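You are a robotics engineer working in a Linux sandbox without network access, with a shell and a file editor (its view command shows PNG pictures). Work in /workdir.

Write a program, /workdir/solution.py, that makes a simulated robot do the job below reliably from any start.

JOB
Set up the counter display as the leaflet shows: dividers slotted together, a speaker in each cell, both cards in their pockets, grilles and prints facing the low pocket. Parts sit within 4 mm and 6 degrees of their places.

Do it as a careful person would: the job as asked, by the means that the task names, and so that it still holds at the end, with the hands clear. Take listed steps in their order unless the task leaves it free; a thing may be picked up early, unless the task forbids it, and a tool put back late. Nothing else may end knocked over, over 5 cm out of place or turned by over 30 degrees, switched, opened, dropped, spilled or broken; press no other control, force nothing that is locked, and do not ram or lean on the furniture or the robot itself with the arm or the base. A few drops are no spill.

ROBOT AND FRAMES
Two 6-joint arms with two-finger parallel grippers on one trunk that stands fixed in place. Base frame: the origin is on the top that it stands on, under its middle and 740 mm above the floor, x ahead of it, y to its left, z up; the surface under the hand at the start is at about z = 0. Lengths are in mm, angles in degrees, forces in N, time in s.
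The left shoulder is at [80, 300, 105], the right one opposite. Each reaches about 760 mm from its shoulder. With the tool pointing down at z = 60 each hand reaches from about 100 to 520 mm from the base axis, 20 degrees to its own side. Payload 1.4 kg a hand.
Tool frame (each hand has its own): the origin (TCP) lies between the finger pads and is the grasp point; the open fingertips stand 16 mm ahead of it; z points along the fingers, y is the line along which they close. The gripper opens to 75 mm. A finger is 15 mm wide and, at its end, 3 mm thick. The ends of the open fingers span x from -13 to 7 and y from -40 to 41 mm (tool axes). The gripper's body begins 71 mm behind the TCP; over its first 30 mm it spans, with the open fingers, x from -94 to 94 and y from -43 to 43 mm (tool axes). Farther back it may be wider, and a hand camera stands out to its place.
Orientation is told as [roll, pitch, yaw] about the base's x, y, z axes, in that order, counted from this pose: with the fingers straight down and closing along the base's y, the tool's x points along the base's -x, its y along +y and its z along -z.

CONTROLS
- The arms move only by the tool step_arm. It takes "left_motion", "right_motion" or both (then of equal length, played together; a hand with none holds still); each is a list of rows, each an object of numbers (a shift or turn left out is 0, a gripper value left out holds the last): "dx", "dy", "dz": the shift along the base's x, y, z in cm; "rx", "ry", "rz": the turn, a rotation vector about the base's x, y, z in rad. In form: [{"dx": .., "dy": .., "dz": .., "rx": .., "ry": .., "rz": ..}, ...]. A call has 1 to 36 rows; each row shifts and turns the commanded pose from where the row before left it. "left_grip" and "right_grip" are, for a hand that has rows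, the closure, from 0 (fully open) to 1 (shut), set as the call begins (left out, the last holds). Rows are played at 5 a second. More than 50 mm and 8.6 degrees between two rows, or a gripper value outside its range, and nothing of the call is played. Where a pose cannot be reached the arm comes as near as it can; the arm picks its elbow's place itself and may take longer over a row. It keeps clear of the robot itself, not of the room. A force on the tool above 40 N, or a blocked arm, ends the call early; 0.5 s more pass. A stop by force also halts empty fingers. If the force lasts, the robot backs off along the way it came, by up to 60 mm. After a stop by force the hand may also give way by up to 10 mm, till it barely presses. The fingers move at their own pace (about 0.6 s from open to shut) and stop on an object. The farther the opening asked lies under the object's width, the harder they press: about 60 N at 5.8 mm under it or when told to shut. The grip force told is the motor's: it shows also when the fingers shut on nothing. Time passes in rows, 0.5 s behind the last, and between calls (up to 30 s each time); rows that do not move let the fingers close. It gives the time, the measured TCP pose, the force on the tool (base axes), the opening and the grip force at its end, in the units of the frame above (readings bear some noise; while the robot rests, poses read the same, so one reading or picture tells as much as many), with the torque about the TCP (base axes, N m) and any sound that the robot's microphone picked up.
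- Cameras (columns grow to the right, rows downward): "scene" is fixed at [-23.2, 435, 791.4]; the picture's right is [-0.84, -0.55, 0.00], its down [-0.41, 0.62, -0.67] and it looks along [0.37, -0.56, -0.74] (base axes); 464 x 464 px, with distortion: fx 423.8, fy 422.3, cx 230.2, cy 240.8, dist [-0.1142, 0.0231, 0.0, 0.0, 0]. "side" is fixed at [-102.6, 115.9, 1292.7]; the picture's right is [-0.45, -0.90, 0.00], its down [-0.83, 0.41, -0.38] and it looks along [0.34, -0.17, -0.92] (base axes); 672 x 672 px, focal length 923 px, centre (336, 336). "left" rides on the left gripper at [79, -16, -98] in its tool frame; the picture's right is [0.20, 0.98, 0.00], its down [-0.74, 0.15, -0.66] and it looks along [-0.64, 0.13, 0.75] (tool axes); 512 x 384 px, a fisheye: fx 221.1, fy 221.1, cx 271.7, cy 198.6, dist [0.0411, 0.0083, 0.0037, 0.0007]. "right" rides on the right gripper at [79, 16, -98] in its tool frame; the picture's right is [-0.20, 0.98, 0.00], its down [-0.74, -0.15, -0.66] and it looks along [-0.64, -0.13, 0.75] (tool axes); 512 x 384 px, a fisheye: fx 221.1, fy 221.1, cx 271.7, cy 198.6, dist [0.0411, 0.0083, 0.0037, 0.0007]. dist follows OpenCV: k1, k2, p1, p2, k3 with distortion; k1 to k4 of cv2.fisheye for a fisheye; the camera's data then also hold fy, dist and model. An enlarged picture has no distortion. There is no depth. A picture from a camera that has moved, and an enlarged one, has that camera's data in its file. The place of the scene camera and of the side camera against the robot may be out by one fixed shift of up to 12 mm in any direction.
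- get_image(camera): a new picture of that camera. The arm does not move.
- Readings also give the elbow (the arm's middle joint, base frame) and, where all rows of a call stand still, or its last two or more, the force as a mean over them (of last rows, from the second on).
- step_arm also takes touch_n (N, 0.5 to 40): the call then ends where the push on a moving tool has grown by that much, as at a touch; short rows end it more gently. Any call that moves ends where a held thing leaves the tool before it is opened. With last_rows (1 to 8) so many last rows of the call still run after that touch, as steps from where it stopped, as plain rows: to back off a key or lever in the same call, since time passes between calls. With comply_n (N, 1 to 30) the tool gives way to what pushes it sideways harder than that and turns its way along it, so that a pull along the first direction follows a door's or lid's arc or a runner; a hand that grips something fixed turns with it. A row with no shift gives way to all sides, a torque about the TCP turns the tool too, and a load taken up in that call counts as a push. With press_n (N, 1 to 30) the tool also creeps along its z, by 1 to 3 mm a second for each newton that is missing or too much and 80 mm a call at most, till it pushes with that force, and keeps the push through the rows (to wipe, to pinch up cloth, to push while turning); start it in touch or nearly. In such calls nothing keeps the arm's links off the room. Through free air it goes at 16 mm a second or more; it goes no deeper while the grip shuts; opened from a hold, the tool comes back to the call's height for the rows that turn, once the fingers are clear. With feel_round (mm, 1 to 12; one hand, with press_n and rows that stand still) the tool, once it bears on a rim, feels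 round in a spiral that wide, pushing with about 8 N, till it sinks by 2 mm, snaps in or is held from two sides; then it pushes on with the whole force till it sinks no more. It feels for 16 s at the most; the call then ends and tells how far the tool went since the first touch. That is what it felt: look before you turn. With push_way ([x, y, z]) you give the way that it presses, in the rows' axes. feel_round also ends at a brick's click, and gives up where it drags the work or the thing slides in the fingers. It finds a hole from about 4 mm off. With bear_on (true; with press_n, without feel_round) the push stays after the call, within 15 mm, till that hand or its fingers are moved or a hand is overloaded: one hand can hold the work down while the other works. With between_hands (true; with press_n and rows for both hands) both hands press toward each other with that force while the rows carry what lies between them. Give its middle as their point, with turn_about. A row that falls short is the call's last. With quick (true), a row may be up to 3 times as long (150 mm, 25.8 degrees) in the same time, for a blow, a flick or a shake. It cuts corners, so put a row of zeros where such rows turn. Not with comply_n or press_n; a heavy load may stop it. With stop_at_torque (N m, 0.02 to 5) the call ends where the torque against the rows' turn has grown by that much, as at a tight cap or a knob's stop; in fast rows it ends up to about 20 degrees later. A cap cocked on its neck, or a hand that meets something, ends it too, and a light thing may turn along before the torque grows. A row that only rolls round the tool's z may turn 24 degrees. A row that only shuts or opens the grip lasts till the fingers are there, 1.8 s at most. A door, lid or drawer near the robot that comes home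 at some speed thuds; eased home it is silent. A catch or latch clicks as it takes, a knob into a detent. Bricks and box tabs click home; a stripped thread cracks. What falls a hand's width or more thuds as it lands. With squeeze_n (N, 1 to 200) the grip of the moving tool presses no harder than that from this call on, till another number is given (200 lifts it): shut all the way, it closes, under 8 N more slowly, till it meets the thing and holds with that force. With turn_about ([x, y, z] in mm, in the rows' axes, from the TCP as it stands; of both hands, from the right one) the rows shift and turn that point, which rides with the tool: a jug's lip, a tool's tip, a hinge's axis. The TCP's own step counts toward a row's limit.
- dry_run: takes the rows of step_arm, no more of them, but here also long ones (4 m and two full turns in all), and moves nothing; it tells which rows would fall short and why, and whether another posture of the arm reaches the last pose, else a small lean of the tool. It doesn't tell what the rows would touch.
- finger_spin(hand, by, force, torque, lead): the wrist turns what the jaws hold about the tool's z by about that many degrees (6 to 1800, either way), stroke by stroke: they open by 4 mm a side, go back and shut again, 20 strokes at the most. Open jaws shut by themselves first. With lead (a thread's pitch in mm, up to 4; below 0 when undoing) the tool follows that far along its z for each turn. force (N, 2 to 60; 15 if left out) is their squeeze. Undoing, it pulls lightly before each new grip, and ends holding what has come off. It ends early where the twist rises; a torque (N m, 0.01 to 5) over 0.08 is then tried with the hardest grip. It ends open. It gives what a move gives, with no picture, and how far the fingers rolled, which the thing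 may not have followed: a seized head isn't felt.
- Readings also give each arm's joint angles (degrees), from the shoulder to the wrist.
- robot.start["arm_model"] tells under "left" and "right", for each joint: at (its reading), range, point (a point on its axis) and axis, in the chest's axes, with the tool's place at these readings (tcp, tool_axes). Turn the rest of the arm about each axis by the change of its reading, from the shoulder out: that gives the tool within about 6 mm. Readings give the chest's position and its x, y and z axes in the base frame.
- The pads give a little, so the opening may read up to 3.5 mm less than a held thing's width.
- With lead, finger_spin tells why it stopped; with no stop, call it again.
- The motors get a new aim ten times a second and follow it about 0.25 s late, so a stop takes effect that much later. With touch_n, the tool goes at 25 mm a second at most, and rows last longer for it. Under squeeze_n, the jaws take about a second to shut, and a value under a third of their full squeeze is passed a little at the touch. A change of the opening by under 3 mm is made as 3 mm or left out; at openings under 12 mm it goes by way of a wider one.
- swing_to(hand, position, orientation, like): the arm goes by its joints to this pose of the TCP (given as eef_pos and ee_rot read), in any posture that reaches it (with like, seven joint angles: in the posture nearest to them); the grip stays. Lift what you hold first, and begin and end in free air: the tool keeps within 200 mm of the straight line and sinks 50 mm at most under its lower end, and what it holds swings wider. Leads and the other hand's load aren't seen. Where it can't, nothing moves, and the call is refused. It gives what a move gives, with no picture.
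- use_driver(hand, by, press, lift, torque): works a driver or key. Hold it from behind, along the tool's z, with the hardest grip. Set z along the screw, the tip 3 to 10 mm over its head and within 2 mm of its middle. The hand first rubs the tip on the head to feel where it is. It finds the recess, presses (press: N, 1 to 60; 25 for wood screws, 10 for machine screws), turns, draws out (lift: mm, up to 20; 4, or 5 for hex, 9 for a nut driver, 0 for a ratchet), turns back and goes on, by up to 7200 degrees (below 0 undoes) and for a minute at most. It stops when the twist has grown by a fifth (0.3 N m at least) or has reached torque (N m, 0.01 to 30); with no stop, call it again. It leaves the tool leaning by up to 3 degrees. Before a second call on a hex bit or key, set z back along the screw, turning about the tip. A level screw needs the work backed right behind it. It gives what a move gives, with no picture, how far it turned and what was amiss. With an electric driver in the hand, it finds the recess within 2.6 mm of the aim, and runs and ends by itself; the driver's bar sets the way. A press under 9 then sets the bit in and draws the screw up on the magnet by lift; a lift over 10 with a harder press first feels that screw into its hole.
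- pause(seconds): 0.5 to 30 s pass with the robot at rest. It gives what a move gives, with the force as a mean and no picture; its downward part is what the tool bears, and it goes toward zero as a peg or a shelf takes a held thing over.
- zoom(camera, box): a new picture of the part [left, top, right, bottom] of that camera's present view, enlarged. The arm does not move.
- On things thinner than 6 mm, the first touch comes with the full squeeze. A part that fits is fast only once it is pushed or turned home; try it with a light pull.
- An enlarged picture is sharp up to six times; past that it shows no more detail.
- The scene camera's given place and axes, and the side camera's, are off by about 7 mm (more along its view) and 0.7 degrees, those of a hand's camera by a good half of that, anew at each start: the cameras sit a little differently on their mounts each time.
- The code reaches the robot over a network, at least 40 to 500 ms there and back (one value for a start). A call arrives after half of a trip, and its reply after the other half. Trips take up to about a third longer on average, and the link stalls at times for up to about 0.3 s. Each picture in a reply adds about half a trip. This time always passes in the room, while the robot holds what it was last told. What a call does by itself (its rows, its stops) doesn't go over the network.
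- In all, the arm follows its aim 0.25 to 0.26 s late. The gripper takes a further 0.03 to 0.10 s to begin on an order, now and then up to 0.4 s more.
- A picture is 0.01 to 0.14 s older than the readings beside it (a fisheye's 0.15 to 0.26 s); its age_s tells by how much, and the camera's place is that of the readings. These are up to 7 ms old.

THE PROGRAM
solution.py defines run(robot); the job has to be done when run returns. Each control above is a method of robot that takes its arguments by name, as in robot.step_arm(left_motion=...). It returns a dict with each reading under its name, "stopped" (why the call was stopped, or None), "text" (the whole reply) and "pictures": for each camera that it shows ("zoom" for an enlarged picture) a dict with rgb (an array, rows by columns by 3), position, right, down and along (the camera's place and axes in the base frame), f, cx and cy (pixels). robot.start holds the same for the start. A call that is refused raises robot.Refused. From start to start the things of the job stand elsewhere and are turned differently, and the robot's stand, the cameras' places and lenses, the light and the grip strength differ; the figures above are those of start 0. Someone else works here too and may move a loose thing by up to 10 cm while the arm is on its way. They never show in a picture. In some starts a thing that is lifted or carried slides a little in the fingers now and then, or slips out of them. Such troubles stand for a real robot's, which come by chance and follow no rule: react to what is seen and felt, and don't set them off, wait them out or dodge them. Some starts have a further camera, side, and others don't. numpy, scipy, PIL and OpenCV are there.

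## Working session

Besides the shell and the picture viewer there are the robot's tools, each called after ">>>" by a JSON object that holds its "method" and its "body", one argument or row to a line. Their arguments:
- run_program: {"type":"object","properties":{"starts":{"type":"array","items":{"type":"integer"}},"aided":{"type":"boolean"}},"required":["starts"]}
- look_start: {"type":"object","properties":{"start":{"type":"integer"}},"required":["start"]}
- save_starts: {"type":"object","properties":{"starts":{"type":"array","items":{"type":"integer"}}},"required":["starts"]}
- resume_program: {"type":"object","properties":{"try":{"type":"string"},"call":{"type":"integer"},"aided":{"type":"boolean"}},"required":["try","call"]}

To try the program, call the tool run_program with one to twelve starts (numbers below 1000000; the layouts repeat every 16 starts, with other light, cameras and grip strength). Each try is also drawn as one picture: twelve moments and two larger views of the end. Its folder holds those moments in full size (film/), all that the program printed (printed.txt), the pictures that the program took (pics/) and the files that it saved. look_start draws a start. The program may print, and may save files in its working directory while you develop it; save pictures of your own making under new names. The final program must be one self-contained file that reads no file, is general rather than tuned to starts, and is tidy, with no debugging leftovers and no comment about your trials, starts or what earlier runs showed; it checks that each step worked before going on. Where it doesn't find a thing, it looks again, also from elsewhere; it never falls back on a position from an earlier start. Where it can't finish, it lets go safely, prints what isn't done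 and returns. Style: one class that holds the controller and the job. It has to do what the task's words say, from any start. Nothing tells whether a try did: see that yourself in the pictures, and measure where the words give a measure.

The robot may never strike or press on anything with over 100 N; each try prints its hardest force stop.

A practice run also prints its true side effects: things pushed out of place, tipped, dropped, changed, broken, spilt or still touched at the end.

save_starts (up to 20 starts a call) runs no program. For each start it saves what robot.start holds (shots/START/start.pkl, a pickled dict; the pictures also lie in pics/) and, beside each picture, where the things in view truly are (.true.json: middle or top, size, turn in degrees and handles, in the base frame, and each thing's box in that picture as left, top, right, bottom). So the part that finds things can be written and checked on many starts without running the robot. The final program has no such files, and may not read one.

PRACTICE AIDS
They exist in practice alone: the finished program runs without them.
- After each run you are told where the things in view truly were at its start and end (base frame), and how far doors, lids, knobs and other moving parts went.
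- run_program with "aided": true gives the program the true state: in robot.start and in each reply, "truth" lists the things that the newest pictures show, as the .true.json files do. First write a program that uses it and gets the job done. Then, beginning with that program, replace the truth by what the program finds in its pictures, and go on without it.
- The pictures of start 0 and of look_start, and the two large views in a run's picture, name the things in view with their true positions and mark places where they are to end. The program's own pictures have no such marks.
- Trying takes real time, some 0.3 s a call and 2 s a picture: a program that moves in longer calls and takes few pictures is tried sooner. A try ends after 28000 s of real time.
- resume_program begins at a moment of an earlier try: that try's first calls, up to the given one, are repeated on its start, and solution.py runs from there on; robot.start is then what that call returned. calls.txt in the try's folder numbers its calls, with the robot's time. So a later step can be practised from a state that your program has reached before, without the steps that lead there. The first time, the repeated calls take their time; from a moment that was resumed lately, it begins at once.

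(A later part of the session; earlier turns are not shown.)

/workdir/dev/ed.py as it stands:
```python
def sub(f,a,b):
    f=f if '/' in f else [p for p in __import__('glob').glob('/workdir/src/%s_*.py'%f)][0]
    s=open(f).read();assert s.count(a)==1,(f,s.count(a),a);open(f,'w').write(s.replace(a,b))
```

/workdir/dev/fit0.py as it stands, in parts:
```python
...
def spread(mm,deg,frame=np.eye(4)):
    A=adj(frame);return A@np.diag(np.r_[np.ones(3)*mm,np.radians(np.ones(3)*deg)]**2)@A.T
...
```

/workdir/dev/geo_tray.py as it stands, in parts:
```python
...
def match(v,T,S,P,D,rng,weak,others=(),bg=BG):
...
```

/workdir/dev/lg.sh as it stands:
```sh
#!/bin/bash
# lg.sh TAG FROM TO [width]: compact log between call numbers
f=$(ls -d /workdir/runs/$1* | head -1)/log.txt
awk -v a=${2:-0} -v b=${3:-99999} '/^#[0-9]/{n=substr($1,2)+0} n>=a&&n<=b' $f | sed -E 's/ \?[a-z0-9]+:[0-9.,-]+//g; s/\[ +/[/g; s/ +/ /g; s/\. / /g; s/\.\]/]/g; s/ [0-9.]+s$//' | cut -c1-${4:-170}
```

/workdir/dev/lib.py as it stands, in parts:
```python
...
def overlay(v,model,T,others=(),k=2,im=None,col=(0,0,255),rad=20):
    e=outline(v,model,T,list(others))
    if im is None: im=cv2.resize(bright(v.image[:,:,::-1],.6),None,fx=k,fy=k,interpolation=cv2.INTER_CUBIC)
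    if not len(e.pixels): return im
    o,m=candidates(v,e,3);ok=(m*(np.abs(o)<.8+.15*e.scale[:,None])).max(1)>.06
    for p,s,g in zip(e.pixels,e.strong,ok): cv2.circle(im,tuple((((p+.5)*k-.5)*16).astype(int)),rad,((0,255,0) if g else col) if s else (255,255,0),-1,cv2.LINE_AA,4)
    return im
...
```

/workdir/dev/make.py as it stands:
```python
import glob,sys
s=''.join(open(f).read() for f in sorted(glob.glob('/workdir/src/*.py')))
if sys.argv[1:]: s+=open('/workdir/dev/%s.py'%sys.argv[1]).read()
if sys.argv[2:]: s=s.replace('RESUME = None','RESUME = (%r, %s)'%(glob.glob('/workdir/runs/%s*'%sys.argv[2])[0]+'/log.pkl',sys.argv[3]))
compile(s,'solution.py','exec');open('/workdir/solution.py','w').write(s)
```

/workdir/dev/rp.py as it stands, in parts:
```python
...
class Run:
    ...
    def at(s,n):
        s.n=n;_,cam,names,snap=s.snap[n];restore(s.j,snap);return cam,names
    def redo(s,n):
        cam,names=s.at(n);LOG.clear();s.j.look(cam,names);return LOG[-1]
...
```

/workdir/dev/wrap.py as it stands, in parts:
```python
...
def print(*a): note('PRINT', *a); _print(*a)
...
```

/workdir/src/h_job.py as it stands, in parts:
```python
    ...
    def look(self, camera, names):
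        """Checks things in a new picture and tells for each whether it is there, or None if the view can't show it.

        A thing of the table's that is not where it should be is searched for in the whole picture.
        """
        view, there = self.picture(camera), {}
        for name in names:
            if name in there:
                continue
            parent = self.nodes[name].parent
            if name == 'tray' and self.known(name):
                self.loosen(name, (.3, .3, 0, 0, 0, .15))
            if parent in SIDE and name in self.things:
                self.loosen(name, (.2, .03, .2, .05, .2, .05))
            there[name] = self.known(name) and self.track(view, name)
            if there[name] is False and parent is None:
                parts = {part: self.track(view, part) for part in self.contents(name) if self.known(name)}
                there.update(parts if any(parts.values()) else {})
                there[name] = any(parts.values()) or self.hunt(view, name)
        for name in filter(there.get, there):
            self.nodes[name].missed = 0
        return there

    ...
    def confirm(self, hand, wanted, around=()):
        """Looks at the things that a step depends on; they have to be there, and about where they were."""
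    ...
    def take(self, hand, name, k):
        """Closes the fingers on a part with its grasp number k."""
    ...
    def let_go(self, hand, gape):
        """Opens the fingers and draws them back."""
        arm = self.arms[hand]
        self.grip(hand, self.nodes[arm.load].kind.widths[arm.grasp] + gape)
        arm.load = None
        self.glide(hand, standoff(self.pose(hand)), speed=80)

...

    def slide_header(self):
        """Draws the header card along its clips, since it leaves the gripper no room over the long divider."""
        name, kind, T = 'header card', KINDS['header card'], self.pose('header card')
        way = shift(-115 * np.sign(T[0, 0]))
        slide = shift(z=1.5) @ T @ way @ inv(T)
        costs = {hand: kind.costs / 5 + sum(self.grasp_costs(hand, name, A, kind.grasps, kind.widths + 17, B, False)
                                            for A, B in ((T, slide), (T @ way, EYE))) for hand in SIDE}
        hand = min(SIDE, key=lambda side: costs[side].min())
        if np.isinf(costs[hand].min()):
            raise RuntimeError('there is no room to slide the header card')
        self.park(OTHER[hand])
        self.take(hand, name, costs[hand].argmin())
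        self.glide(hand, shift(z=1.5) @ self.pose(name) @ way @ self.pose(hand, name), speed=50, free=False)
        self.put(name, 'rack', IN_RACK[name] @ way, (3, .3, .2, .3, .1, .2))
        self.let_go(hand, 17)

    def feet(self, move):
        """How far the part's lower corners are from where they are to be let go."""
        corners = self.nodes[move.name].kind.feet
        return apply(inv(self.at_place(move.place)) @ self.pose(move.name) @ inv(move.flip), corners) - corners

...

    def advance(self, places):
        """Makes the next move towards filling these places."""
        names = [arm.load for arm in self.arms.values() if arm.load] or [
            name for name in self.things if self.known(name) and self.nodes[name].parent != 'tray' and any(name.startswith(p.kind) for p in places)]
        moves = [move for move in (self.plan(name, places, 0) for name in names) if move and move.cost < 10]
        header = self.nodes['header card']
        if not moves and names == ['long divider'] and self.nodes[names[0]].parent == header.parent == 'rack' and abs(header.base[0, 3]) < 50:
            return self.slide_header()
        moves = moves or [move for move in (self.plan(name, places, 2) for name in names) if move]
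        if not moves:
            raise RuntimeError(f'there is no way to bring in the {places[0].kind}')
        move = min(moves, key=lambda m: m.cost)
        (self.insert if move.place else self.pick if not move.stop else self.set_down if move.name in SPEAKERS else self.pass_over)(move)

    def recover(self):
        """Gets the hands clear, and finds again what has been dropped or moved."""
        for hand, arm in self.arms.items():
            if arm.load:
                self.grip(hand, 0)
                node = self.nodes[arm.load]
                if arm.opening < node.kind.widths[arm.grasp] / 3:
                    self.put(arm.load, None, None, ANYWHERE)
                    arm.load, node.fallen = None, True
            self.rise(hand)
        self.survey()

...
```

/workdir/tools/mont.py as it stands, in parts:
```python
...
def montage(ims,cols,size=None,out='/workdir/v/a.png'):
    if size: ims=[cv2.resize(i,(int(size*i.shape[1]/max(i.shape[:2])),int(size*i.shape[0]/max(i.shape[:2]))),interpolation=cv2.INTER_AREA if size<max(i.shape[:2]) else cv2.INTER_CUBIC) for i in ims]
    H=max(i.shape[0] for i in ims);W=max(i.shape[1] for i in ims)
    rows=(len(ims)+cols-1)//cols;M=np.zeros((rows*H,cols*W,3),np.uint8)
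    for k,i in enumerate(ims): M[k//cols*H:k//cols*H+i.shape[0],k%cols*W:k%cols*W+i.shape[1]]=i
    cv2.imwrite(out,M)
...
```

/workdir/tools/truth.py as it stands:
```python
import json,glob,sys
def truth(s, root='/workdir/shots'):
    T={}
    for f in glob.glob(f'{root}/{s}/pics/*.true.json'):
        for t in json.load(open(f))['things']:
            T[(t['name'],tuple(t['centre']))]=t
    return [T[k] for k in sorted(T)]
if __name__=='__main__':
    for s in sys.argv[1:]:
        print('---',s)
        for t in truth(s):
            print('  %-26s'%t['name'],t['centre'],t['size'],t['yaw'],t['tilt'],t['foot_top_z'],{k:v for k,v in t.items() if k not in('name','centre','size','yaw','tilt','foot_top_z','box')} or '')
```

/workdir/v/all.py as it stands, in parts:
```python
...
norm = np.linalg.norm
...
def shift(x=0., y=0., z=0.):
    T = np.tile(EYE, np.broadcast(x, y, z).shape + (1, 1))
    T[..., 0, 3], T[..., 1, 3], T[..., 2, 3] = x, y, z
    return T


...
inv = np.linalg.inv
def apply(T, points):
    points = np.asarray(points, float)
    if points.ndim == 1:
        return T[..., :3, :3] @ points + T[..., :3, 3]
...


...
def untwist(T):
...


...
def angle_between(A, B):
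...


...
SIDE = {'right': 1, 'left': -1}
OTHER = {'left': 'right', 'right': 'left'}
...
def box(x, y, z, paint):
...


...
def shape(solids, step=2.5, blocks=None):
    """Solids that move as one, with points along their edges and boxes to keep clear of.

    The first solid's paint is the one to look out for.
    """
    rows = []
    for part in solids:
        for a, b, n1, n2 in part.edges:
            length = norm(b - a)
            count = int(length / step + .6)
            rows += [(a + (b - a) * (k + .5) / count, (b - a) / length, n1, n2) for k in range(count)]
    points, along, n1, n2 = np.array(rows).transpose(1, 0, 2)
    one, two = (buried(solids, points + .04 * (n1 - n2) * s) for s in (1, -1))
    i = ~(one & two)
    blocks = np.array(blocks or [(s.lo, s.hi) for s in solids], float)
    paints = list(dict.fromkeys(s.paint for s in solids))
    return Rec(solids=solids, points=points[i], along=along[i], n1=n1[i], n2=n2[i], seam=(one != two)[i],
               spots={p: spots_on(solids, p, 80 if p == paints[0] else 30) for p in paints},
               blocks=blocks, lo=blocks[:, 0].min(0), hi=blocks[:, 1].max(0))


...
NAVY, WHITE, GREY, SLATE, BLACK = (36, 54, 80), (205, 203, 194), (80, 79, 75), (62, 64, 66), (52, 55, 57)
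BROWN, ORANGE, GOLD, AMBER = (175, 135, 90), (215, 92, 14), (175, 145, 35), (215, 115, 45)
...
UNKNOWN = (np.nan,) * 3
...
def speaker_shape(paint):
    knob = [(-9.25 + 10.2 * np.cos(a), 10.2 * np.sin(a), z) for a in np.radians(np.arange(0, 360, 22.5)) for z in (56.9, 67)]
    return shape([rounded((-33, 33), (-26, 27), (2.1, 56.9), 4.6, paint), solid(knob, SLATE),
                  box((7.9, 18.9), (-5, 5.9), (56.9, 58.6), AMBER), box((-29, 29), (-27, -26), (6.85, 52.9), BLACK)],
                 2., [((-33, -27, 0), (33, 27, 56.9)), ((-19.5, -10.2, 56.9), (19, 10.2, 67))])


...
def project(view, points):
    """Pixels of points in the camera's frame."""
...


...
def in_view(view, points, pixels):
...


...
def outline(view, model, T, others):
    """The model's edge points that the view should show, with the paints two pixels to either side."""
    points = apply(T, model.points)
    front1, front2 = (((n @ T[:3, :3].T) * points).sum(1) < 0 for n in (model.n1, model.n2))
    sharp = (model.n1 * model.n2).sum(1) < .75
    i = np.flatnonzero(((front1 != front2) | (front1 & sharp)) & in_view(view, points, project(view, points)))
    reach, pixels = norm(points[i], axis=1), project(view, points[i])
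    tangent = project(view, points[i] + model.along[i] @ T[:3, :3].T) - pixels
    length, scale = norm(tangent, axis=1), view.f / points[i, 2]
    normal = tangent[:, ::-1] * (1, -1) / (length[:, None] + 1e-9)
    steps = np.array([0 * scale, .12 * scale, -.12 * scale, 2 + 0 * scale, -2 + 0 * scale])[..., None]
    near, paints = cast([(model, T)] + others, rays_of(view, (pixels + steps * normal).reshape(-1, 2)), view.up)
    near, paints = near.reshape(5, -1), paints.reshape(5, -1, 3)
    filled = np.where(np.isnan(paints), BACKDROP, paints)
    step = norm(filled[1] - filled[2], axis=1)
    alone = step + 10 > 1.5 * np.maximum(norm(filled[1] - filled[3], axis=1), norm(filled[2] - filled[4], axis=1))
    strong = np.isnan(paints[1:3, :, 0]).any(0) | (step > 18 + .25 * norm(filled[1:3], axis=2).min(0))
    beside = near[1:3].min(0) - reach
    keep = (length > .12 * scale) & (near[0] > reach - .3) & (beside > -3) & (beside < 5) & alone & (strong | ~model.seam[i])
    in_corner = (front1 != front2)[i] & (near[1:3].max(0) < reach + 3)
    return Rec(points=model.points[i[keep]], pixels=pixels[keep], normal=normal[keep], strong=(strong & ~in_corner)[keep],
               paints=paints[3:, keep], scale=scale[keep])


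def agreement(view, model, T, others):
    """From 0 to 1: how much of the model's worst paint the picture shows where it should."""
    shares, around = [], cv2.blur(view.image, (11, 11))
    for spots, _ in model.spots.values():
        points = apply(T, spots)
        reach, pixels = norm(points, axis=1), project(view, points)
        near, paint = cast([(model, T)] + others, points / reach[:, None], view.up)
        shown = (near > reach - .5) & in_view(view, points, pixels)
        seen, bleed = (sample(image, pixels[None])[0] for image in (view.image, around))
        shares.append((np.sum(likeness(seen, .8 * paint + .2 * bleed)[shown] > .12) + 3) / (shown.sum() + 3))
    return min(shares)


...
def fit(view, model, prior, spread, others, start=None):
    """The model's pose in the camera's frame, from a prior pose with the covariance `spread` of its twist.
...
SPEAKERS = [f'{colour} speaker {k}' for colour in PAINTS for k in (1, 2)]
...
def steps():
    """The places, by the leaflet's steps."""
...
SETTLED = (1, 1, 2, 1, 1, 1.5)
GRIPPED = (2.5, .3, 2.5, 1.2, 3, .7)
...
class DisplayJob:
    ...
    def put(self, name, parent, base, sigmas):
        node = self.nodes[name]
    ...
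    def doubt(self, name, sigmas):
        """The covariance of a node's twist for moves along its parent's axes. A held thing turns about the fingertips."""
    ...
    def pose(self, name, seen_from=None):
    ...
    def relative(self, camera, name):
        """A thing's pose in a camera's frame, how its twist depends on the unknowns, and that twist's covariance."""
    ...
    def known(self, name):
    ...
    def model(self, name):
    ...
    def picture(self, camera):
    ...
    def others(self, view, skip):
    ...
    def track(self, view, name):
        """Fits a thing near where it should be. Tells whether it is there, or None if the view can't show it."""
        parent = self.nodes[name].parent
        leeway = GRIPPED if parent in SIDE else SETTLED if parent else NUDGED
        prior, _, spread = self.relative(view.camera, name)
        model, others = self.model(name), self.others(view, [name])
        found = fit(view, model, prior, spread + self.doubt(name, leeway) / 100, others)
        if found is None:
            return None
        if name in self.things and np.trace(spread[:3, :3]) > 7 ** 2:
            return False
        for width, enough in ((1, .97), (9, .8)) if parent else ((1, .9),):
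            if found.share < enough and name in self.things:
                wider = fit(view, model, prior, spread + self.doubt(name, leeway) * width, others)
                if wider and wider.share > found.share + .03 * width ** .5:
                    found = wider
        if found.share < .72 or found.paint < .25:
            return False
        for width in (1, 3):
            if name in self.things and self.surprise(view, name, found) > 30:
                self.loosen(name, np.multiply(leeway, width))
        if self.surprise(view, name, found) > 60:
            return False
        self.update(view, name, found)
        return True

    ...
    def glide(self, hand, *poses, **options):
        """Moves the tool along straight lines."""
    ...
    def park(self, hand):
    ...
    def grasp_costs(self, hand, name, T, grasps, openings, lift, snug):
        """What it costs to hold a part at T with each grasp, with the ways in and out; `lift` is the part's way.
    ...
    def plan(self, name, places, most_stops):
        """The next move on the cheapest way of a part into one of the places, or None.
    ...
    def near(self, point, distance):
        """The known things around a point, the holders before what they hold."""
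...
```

View /workdir/v/a.png

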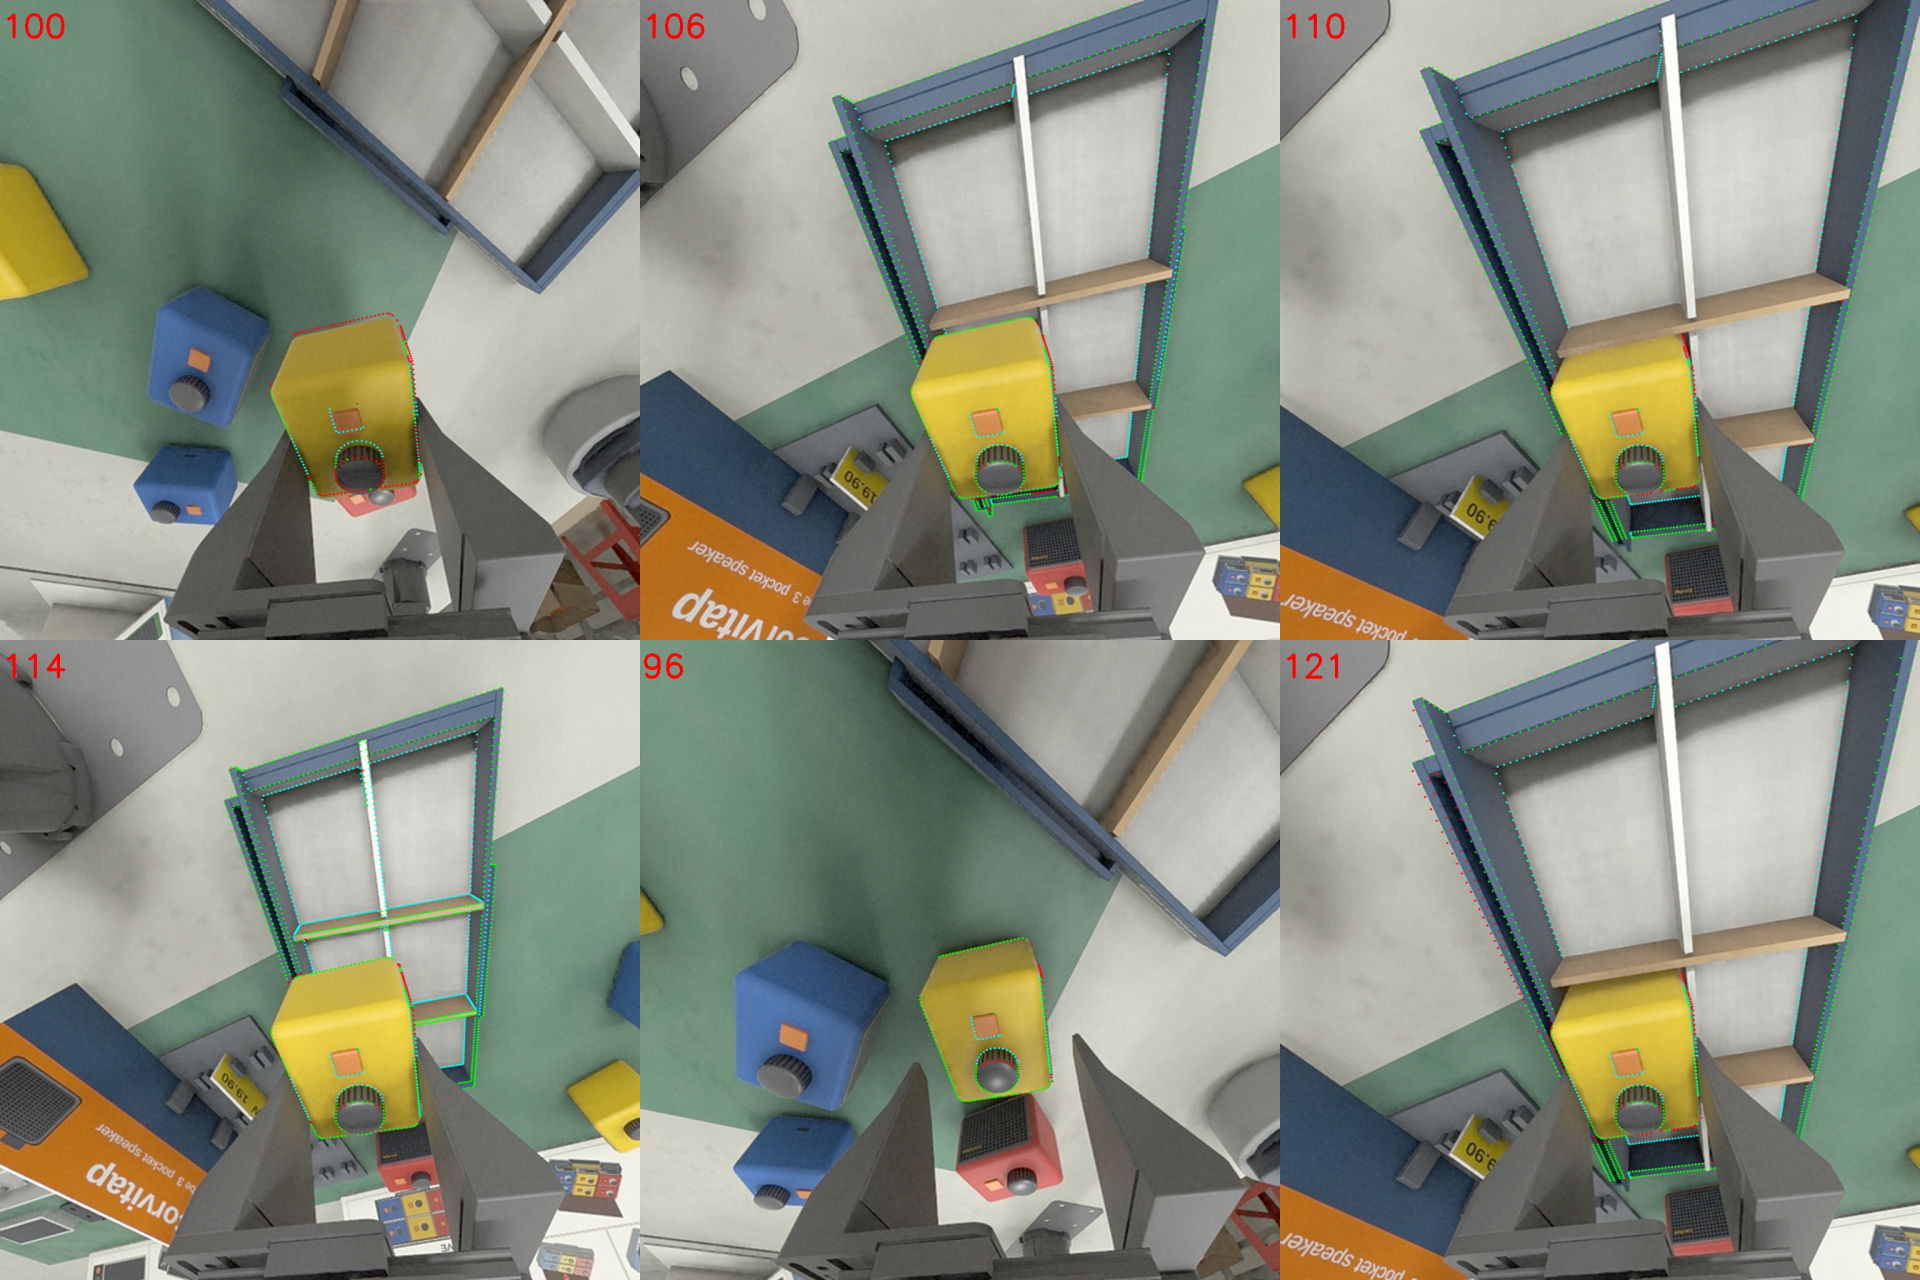

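```bash
cd /workdir && cat > dev/t6.py <<'E'
exec(open('/workdir/dev/rp.py').read().split("if __name__")[0])
R=Run('014');j=R.j;ims=[];name='yellow speaker 1'
for n in (100,106,110):
    cam,_=R.at(n);v=j.picture(cam);prior,_,spread=j.relative(v.camera,name);M=j.model(name);oth=j.others(v,[name])
    print(n,'nominal vs est',j.x[j.nodes[name].block],np.sqrt(np.diag(spread)))
    for w in (1,9):
        f=fit(v,M,prior,spread+j.doubt(name,GRIPPED)*w,oth);print('  ',untwist(inv(prior)@f.pose),f.offset,f.share)
    f=fit(v,M,prior,np.diag([3,3,3,3,3,3.])**2,oth);print('  free',untwist(inv(prior)@f.pose),f.offset,f.share,np.sqrt(np.diag(f.spread)))
    im=overlay(v,M,f.pose,oth,4,rad=22);p=project(v,apply(f.pose,M.points))*4;r=np.ptp(p,axis=0).max()*.56;ims.append(cv2.getRectSubPix(im,(int(2*r),)*2,tuple((p.min(0)+p.max(0))/2)))
montage(ims,3,660)
E
rm v/a.png; python3 dev/t6.py
```

```text
100 nominal vs est [0. 0. 0. 0. 0. 0.] [3.43 0.99 2.52 1.2  3.   0.72]
   [-1.59  0.13  0.8   0.05  0.32  0.28] [-0.  0.  0.  0. -0.  0.] 0.6198830409356725
   [-1.59  0.14  0.79  0.06  0.32  0.28] [-0.  0. -0.  0. -0.  0.] 0.6198830409356725
  free [-1.59  0.13  0.79  0.05  0.31  0.27] [-0.    0.    0.    0.    0.01  0.  ] 0.631578947368421 [0.32 0.59 0.38 0.65 0.5  0.37]
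106 nominal vs est [-1.61 -0.05  0.6  -0.23 -0.15 -0.14] [0.31 0.44 0.32 0.5  0.43 0.3 ]
   [ 0.05 -0.03  0.14 -0.05 -0.01  0.05] [ 0. -0.  0. -0.  0.  0.] 0.81875
   [ 0.05 -0.1   0.13 -0.12 -0.02  0.06] [ 0. -0.  0. -0.  0.  0.] 0.84375
  free [ 0.05 -0.06  0.12 -0.07 -0.02  0.06] [ 0. -0.  0. -0.  0.  0.] 0.83125 [0.31 0.55 0.34 0.6  0.44 0.35]
110 nominal vs est [-1.72 -0.11  0.67 -0.29 -0.09 -0.07] [0.3  0.3  0.22 0.32 0.31 0.19]
   [ 0.09 -0.2   0.07 -0.21  0.15 -0.15] [ 0.   -0.01  0.   -0.01  0.   -0.  ] 0.6984126984126984
   [ 0.24 -0.58  0.14 -0.63  0.06 -0.18] [ 0. -0.  0. -0.  0.  0.] 0.6929133858267716
  free [ 0.21 -0.56  0.15 -0.59  0.09 -0.16] [ 0.   -0.01  0.   -0.01  0.    0.  ] 0.688 [0.69 0.55 0.38 0.58 0.64 0.38]
```

View /workdir/v/a.png

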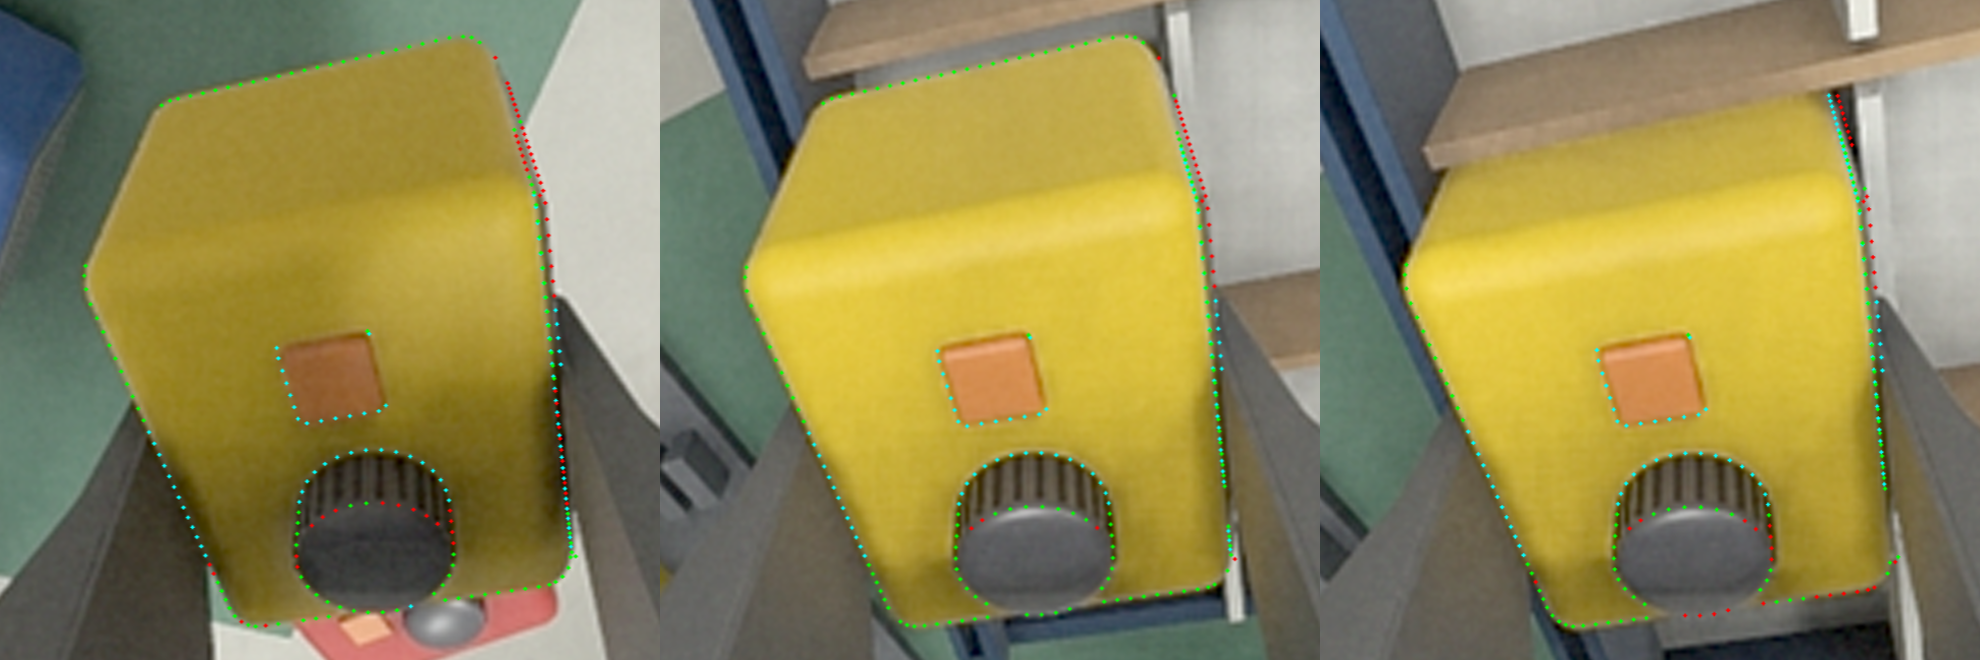

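```bash
cd /workdir && python3 - <<'E'
exec(open('/workdir/dev/ed.py').read())
sub('b',"""    knob = [(-9.25 + 10.2 * np.cos(a), 10.2 * np.sin(a), z) for a in np.radians(np.arange(0, 360, 22.5)) for z in (56.9, 67)]""",
"""    knob = [(-9.25 + r * np.cos(a), r * np.sin(a), z) for a in np.radians(np.arange(0, 360, 22.5))
            for r, z in ((10.2, 56.9), (10.2, 65.5), (9.65, 66.45), (8.7, 67))]""")
sub('b',"""box((7.9, 18.9), (-5, 5.9), (56.9, 58.6), AMBER), box((-29, 29), (-27, -26), (6.85, 52.9), BLACK)],""",
"""box((7.9, 18.9), (-5, 5.9), (56.9, 58.6), AMBER),
                  *(box((-29, 29), y, (6.85, 52.9), coat) for y, coat in (((-27, -26.9), BLACK), ((-26.9, -26), UNKNOWN)))],""")
sub('b',"paints = list(dict.fromkeys(s.paint for s in solids))","paints = list(dict.fromkeys(s.paint for s in solids if s.paint is not UNKNOWN))")
sub('c',"""    strong = np.isnan(paints[1:3, :, 0]).any(0) | (step > 18 + .25 * norm(filled[1:3], axis=2).min(0))""",
"""    strong = np.isinf(near[1:3]).any(0) | (step > 18 + .25 * norm(filled[1:3], axis=2).min(0))
    strong &= ~(np.isnan(paints[..., 0]) & np.isfinite(near))[1:].any(0)""")
sub('c',"        shown = (near > reach - .5) & in_view(view, points, pixels)","        shown = (near > reach - .5) & in_view(view, points, pixels) & np.isfinite(paint[:, 0])")
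sub('e',"found.share < .72 or found.paint < .25","found.share < .68 or found.paint < .25")
E
for n in 96 100 106 110 121 94; do python3 - $n <<'E'
exec(open('/workdir/dev/rp.py').read().split("if __name__")[0])
print(Run('014').redo(int(sys.argv[1])))
E
done; python3 dev/seq.py 012_start1 1 8
```

```text
#96 look right yel1:99.7/109 0.1s
#100 look right yel1:86.7,84.7/98 0.3s
#106 look right tra:95.9/484 yel1:97.8,99.8/89 0.3s
#110 look right tra:98.8/442 yel1:84.8,80.7/64 0.3s
#121 look right tra:97.8/444 yel1:79.7,76.7,76.7/62 0.4s
#94 look right tra:96.9/311 red2:98.7/195 yel1:100.7/113 blu1:92.8/181 0.3s
#5 look right rigfin:99.9/140 +tra:98.9,48.9,98.9,55.8,64.9,64.9 +red1:89.6 +red2:88.6 +yel1:100.5,95.6 +yel2:95.6 +blu1:95.8 +blu2:96.6 5.4s
#7 look right rigfin:94.9/138 tra:99.9/482 red1:83.8,84.8/235 yel1:93.4/179(17) yel2:98.9/80 blu1:87.8,90.8/154 blu2:73.9,83.9/26 +rac:95.7,72.7,69.7,73.7 hea:99.8/389 pri:100.9/202 lon:99.9/248 sho1:98.9/121 sho2:100.9/120 2.0s
#9 look right rigfin:98.9/138 tra:96.9/136 rac:85.9,84.9/327 hea:99.8/590(14) pri:100.9/239 lon:93.9,92.9/243 sho1:100.9/128 sho2:100.9/87 red1:80.7,80.7/203(13) 0.8s
#12 look left leffin:94.9/117 !tra:79.9/504 +tra:54.9,54.9,53.9,79.9,79.9,79.9 rac:76.8,80.8/134 hea:98.8/172 pri:99.5/71(22) lon:99.9/94(37) red1:87.5,90.5/182 red2:97.8/172 yel1:95.6/149 yel2:98.6/89 blu1:99.8/179 blu2:97.8/118 1.9s
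#14 look left leffin:99.9/140 tra:92.9/258 rac:85.9,91.9/81 hea:98.8/134 lon:90.9,81.9/106 sho1:83.9,85.9/41 red1:92.6/166 red2:97.9/91(17) yel1:94.5/175 yel2:100.7/135 blu1:89.8,88.8/236 blu2:98.8/185 0.9s
#16 look left leffin:99.9/140 blu2:97.8/237(29) 0.2s
#19 look right rigfin:99.9/69 tra:99.9/294 red2:97.6/189 yel1:95.7/114(22) yel2:98.5/159 blu1:96.8/183 blu2:98.5/140 0.4s
#22 look left leffin:96.9/53 tra:79.9,81.9/511(14) rac:84.9,83.9/154 hea:93.8,93.8/161(15) pri:100.7/72(25) lon:93.9,93.9/101 sho1:68.9,56.9,92.9/25(30) red1:80.5,85.6/173 red2:97.7/173 yel1:100.9/44 yel2:91.5/172 blu1:87.8,90.8/123(14) 1.1s
tra(-6,-5,-1) rac(-9,-7,-1) red1(-5,-8,-1) red2(-2,-3,-1) yel1(-1,-8,-1) yel2(-2,-4,-1) blu1(-2,-5,-1) blu2(0,-5,-1)
[-1.1  -0.63  0.57  2.23 -0.44 -0.42] [ 0.03  0.29 -0.53  0.72 -1.93  0.58]
```

```bash
cd /workdir && python3 - <<'E'
exec(open('/workdir/dev/ed.py').read())
s=open('src/h_job.py').read()
def between(a,b,new):
    global s
    i=s.index(a);k=s.index(b,i) if b else len(s);s=s[:i]+new+s[k:]
between("    def slide_header","    def feet",'''    def slide(self, name, base):
        """Moves a strip to another pose in the rack or tray that it stands in. Tells whether there is room for that."""
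        kind, holder = self.nodes[name].kind, self.nodes[name].parent
        T, goal = self.pose(name), self.pose(holder) @ base
        costs = {hand: kind.costs / 10 + self.nodes[name].snags.get(hand, 0)
                 + sum(self.grasp_costs(hand, name, A, kind.grasps, kind.widths + 17, goal @ inv(A), False) for A in (T, goal))
                 for hand in SIDE}
        hand = min(SIDE, key=lambda side: costs[side].min())
        if np.isinf(costs[hand].min()):
            return False
        self.park(OTHER[hand])
        self.take(hand, name, costs[hand].argmin())
        self.glide(hand, shift(z=1.5 if holder == 'rack' else -1) @ self.pose(holder) @ base @ self.pose(hand, name), speed=50, free=False)
        self.put(name, holder, base, (3, .3, .2, .3, .1, .2) if holder == 'rack' else SETTLED)
        self.let_go(hand, 17)
        self.confirm(hand, [name], [holder])
        return True

''')
between("    def advance","    def recover",'''    def straighten(self):
        """A short divider turns easily in its slot till speakers stand on both sides, and then narrows a cell."""
        for place in self.steps[1]:
            if place.part and not all(cell.part for cell in self.steps[2]):
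                base = self.nodes[place.part].base
                if angle_between(base, self.pose(place.part, 'tray')) > 2.5 and self.slide(place.part, base):
                    return True
        return False

    def advance(self, places):
        """Makes the next move towards filling these places."""
        names = [arm.load for arm in self.arms.values() if arm.load]
        if not names and self.straighten():
            return
        names = names or [name for name in self.things if self.known(name) and self.nodes[name].parent != 'tray'
                          and any(name.startswith(place.kind) for place in places)]
        moves = [move for move in (self.plan(name, places, 0) for name in names) if move and move.cost < 10]
        header = self.nodes['header card']
        if not moves and names == ['long divider'] and self.nodes[names[0]].parent == header.parent == 'rack' and abs(header.base[0, 3]) < 50:
            if self.slide('header card', header.base @ shift(-115 * np.sign(self.pose('rack')[0, 0]))):
                return
        moves = moves or [move for move in (self.plan(name, places, 2) for name in names) if move]
        if not moves:
            raise RuntimeError(f'there is no way to bring in the {places[0].kind}')
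        move = min(moves, key=lambda m: m.cost)
        (self.insert if move.place else self.pick if not move.stop else self.set_down if move.name in SPEAKERS else self.pass_over)(move)

''')
open('src/h_job.py','w').write(s)
E
python3 dev/make.py wrap
cat > dev/ev.py <<'E'
# short summary of runs: ev.py TAG
import sys,glob,re
for d in sorted(glob.glob('/workdir/runs/%s*'%sys.argv[1])):
    try: L=open(d+'/log.txt').read().split('\n')
    except Exception: print(d,'no log');continue
    n=0;out=[];fin=0;wig=0
    for l in L:
        m=re.match(r'#(\d+)',l)
        if m: n=int(m[1])
        if l.startswith('PRINT'): out.append('%d:%s'%(n,l[6:].replace('the ','').replace('where it should be','').replace('speaker ','')[:70]))
        if re.match(r'\w*(Error|Refused)',l): out.append('CRASH '+l[:150])
        fin+='feet final' in l
    print(d.split('/')[-1],'placed',fin,re.sub(r' zero.*','',L[-2]),'|',' | '.join(out))
E
```

```text
(no output)
```

>>> {"method": "run_program", "body": {
  "starts": [1]
}}

```text
start 1: the program ran to its end; ended at 428 s after 267 calls; force stops 0; side effects: show header is still touched; picture: runs/015_start1/film.png
truly, at the start (base frame, mm): blue display tray middle [247.0, -152.0, 21.0], turned 168.0 degrees; long divider middle [365.0, -356.0, 21.0], turned -180.0 degrees; short divider middle [436.0, -292.0, 21.0], turned -180.0 degrees; short divider middle [294.0, -292.0, 21.0], turned -180.0 degrees; small red speaker middle [446.0, -208.0, 34.0], turned -95.0 degrees; small red speaker middle [191.0, 97.0, 34.0], turned 48.0 degrees; small yellow speaker middle [452.0, 4.0, 34.0], turned 25.0 degrees; small yellow speaker middle [237.0, -3.0, 34.0], turned -59.0 degrees; small blue speaker middle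 [329.0, 33.0, 34.0], turned -101.0 degrees; small blue speaker middle [344.0, 171.0, 34.0], turned -167.0 degrees; header card middle [365.0, -388.0, 74.0], turned -180.0 degrees; price card middle [300.0, -324.0, 24.0], turned -180.0 degrees; circuit board middle [375.0, -495.0, 22.0], turned -93.0 degrees; battery pack middle [245.0, -500.0, 8.0], turned -86.0 degrees; white battery clip middle [305.0, -535.0, 7.0], turned -90.0 degrees; leaflet middle [630.0, -130.0, 133.0], turned -90.0 degrees
truly, at the end (base frame, mm): blue display tray middle [245.0, -158.0, 21.0], turned 168.0 degrees; long divider middle [244.0, -158.0, 19.0], turned 168.0 degrees; short divider middle [210.0, -150.0, 19.0], turned -102.0 degrees; short divider middle [279.0, -165.0, 19.0], turned -102.0 degrees; small red speaker middle [308.0, -201.0, 38.0], turned 168.0 degrees; small red speaker middle [321.0, -144.0, 38.0], turned 168.0 degrees; small yellow speaker middle [252.0, -128.0, 38.0], turned 168.0 degrees; small yellow speaker middle [238.0, -188.0, 38.0], turned 168.0 degrees; small blue speaker middle [169.0, -170.0, 38.0], turned 168.0 degrees; small blue speaker middle [180.0, -112.0, 38.0], turned 168.0 degrees; header card middle [229.0, -233.0, 130.0], turned 168.0 degrees; price card middle [300.0, -324.0, 24.0], turned -180.0 degrees; red wireless module middle [305.0, -468.0, 5.0], turned -90.0 degrees; battery pack middle [245.0, -500.0, 8.0], turned -86.0 degrees; circuit board middle [375.0, -495.0, 22.0], turned -93.0 degrees; white battery clip middle [305.0, -535.0, 7.0], turned -90.0 degrees
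the blue speaker 2 is not seen where it should be
the blue speaker 2 is not seen where it should be
the header card is not seen where it should be
the header card is not seen where it should be
the header card is not seen where it should be
the header card is not seen where it should be
```

```bash
cd /workdir && python3 dev/ev.py 015; grep -c feet runs/015_start1/log.txt; dev/lg.sh 015 90 999 130 | grep  'look.*!\|PRINT\|plan.*stop\|plan hea' | head -20; dev/lg.sh 015 238 256 130 | sed 's/look right/L/'
```

```text
015_start1 placed 9 end: calls 267 clock 427.3 real 418 | 168:blue 2 is not seen  | 179:blue 2 is not seen  | 258:header card is not seen  | 261:header card is not seen  | 264:header card is not seen  | 267:header card is not seen 
54
#120 look right tra:98.9/289 !lon:64.9,67.9,74.9/22 sho1:69.8,70.7,77.8/85 sho2:100.9/59 red1:90.7,90.7/125 !yel2:56.7,56.7,58.7/1
#130 look right tra:99.9/324 lon:86.9,81.9/42 !sho1:49.9,28.9,68.9/39 sho2:100.9/60 red1:97.8,97.8/98 !yel2:50.7,48.7,49.6/127
#168 look left tra:86.9,86.9/404 !blu2:61.8,59.8,61.8/145
PRINT the blue speaker 2 is not seen where it should be
#179 look left tra:82.9,83.9/385 !blu2:55.7,56.7,59.7/139
PRINT the blue speaker 2 is not seen where it should be
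#206 look right tra:82.4,82.4/347 !sho1:64.9,63.9,59.9/58 !sho2:52.8,53.8,52.7/61 red1:64.9,69.9,84.8/113(25) red2:94.7,96.7/143 !
#216 look right tra:78.4,78.4/264 sho1:75.9,68.9,68.9/56 !sho2:52.4,66.5,64.5/66 red1:73.7,74.7,76.7/117(15) red2:98.8/93 !yel2:24
plan yellow speaker 1 ('5.8', 'right', 256, 'stop')
plan header card ('0.4', 'right', 103, 'pick')
#258 look right !hea:97.8/514
PRINT the header card is not seen where it should be
plan header card ('0.3', 'right', 192, 'place')
#261 look right tra:76.6,74.6/151 !hea:98.8/534 red1:96.7,100.7/56 red2:100.8/53 yel1:96.7,96.7/76 yel2:100.7/53(14) blu1:65.9,90.
PRINT the header card is not seen where it should be
plan header card ('0.3', 'right', 192, 'place')
#264 look right tra:87.6,88.6/136 !hea:99.8/534 red1:96.7,100.7/56 red2:100.8/53 yel1:96.7,96.7/76 yel2:100.7/54 blu1:93.8,94.8/54
PRINT the header card is not seen where it should be
plan header card ('0.3', 'right', 192, 'place')
#267 look right tra:84.6,84.6/139 !hea:98.8/532 red1:98.7/56 red2:100.8/53 yel1:97.8/76 yel2:100.7/53 blu1:91.8,94.8/54 blu2:87.9,
#238 L yel1:99.7/96
#238 STAGE
plan yellow speaker 1 ('0.5', 'right', 256, 'place')
#239 r to [249 -128 142] miss [0.1 -1.2 0.1] 0.5 F [0 0 0] 
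#240 L tra:80.9,80.9/198 lon:91.9,91.9/22 red1:95.8,90.9/21 yel1:95.7,93.8/92 yel2:100.6/76 blu1:90.9,91.9/118 blu2:99.9/
#241 r to [249 -126 96] miss [0.1 1.3 1.1] 0.2 F [0 -0 0] 
#242 r to [249 -130 91] miss [0.5 0.1 1.5] 0.3 F [2 2 1] 
#243 L tra:96.9/164 yel1:95.7,92.7/83
 feet x 0.1 y -0.2 0.2 z 30.3..31.1
#244 r to [248 -130 78] miss [-0.7 0.6 -1.6] 0.2 F [-2 0 -1] contact
 feet x 0.4 y -0.0 -0.1 z 18.4..18.6
#245 L tra:99.9/165 yel1:87.7,79.8/54
 feet x -0.2 y -0.2 -0.0 z 17.8..18.2
#246 r to [248 -130 59] miss [0.1 0.5 2.2] 0.2 F [0 2 3] contact
#247 L tra:99.9/144 yel1:76.7,75.7,73.7/66
 feet x -0.9 y -0.4 -0.2 z -1.4..-1.1
#248 r grip 58.0 -> 57.6 0.0
#249 r to [249 -129 117] miss [0.3 0.8 2.2] 0.4 F [0 -2 -3] 
#250 L tra:77.9,77.9/221 red1:95.7,92.6/39 red2:99.7/84 yel1:100.7/84 yel2:97.6,95.6/92(22) blu1:92.9,92.9/115 blu2:96.8,
 feet final [-0.01 -0.81 -0.26 0.26 -0.42 -0.1 ]
#250 STAGE
plan header card ('0.4', 'right', 103, 'pick')
#251 r to [226 -391 174] miss [0.4 -0.3 1 ] 0.3 F [0 2 2] 
#252 L rac:96.9/324 hea:96.7,96.7/651 pri:98.7/243
#253 r to [235 -390 149] miss [-0.6 0.5 1.6] 0.3 F [-1 0 3] 
#254 L hea:97.8/674
#255 r to [241 -390 129] miss [-0.1 0.5 -1.2] 0.2 F [-0 -1 2] 
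#256 r grip 0 -> 2.2 56.2
```

```bash
cd /workdir && python3 - <<'E'
exec(open('/workdir/dev/ed.py').read())
sub('e',"        if name in self.things and np.trace(spread[:3, :3]) > 7 ** 2:","        if parent not in SIDE and np.trace(spread[:3, :3]) > 7 ** 2:")
E
rm -f v/a.png; python3 dev/rp.py 015 2 800 120:yel2 168:blu2 216 250 2>&1 | cut -c1-250
```

```text
#120 look right tra:98.9/289 !lon:64.9,67.9,74.9/22 sho1:69.8,70.7,77.8/85 sho2:100.9/59 red1:90.7,90.7/125 !yel2:56.7,56.7,58.7/106 0.9s
#168 look left tra:86.9,86.9/404 !blu2:61.8,59.8,61.8/145 0.7s
#216 look right tra:78.4,78.4/264 sho1:75.9,68.9,68.9/56 !sho2:52.4,66.5,64.5/66 red1:73.7,74.7,76.7/117(15) red2:98.8/93 !yel2:24.5,34.6,49.6/112 blu2:95.8,91.8/20 1.3s
#250 look right tra:77.9,77.9/221 red1:95.7,92.6/39 red2:99.7/84 yel1:100.7/84 yel2:97.6,95.6/92(22) blu1:92.9,92.9/115 blu2:96.8,93.8/85 1.1s
```

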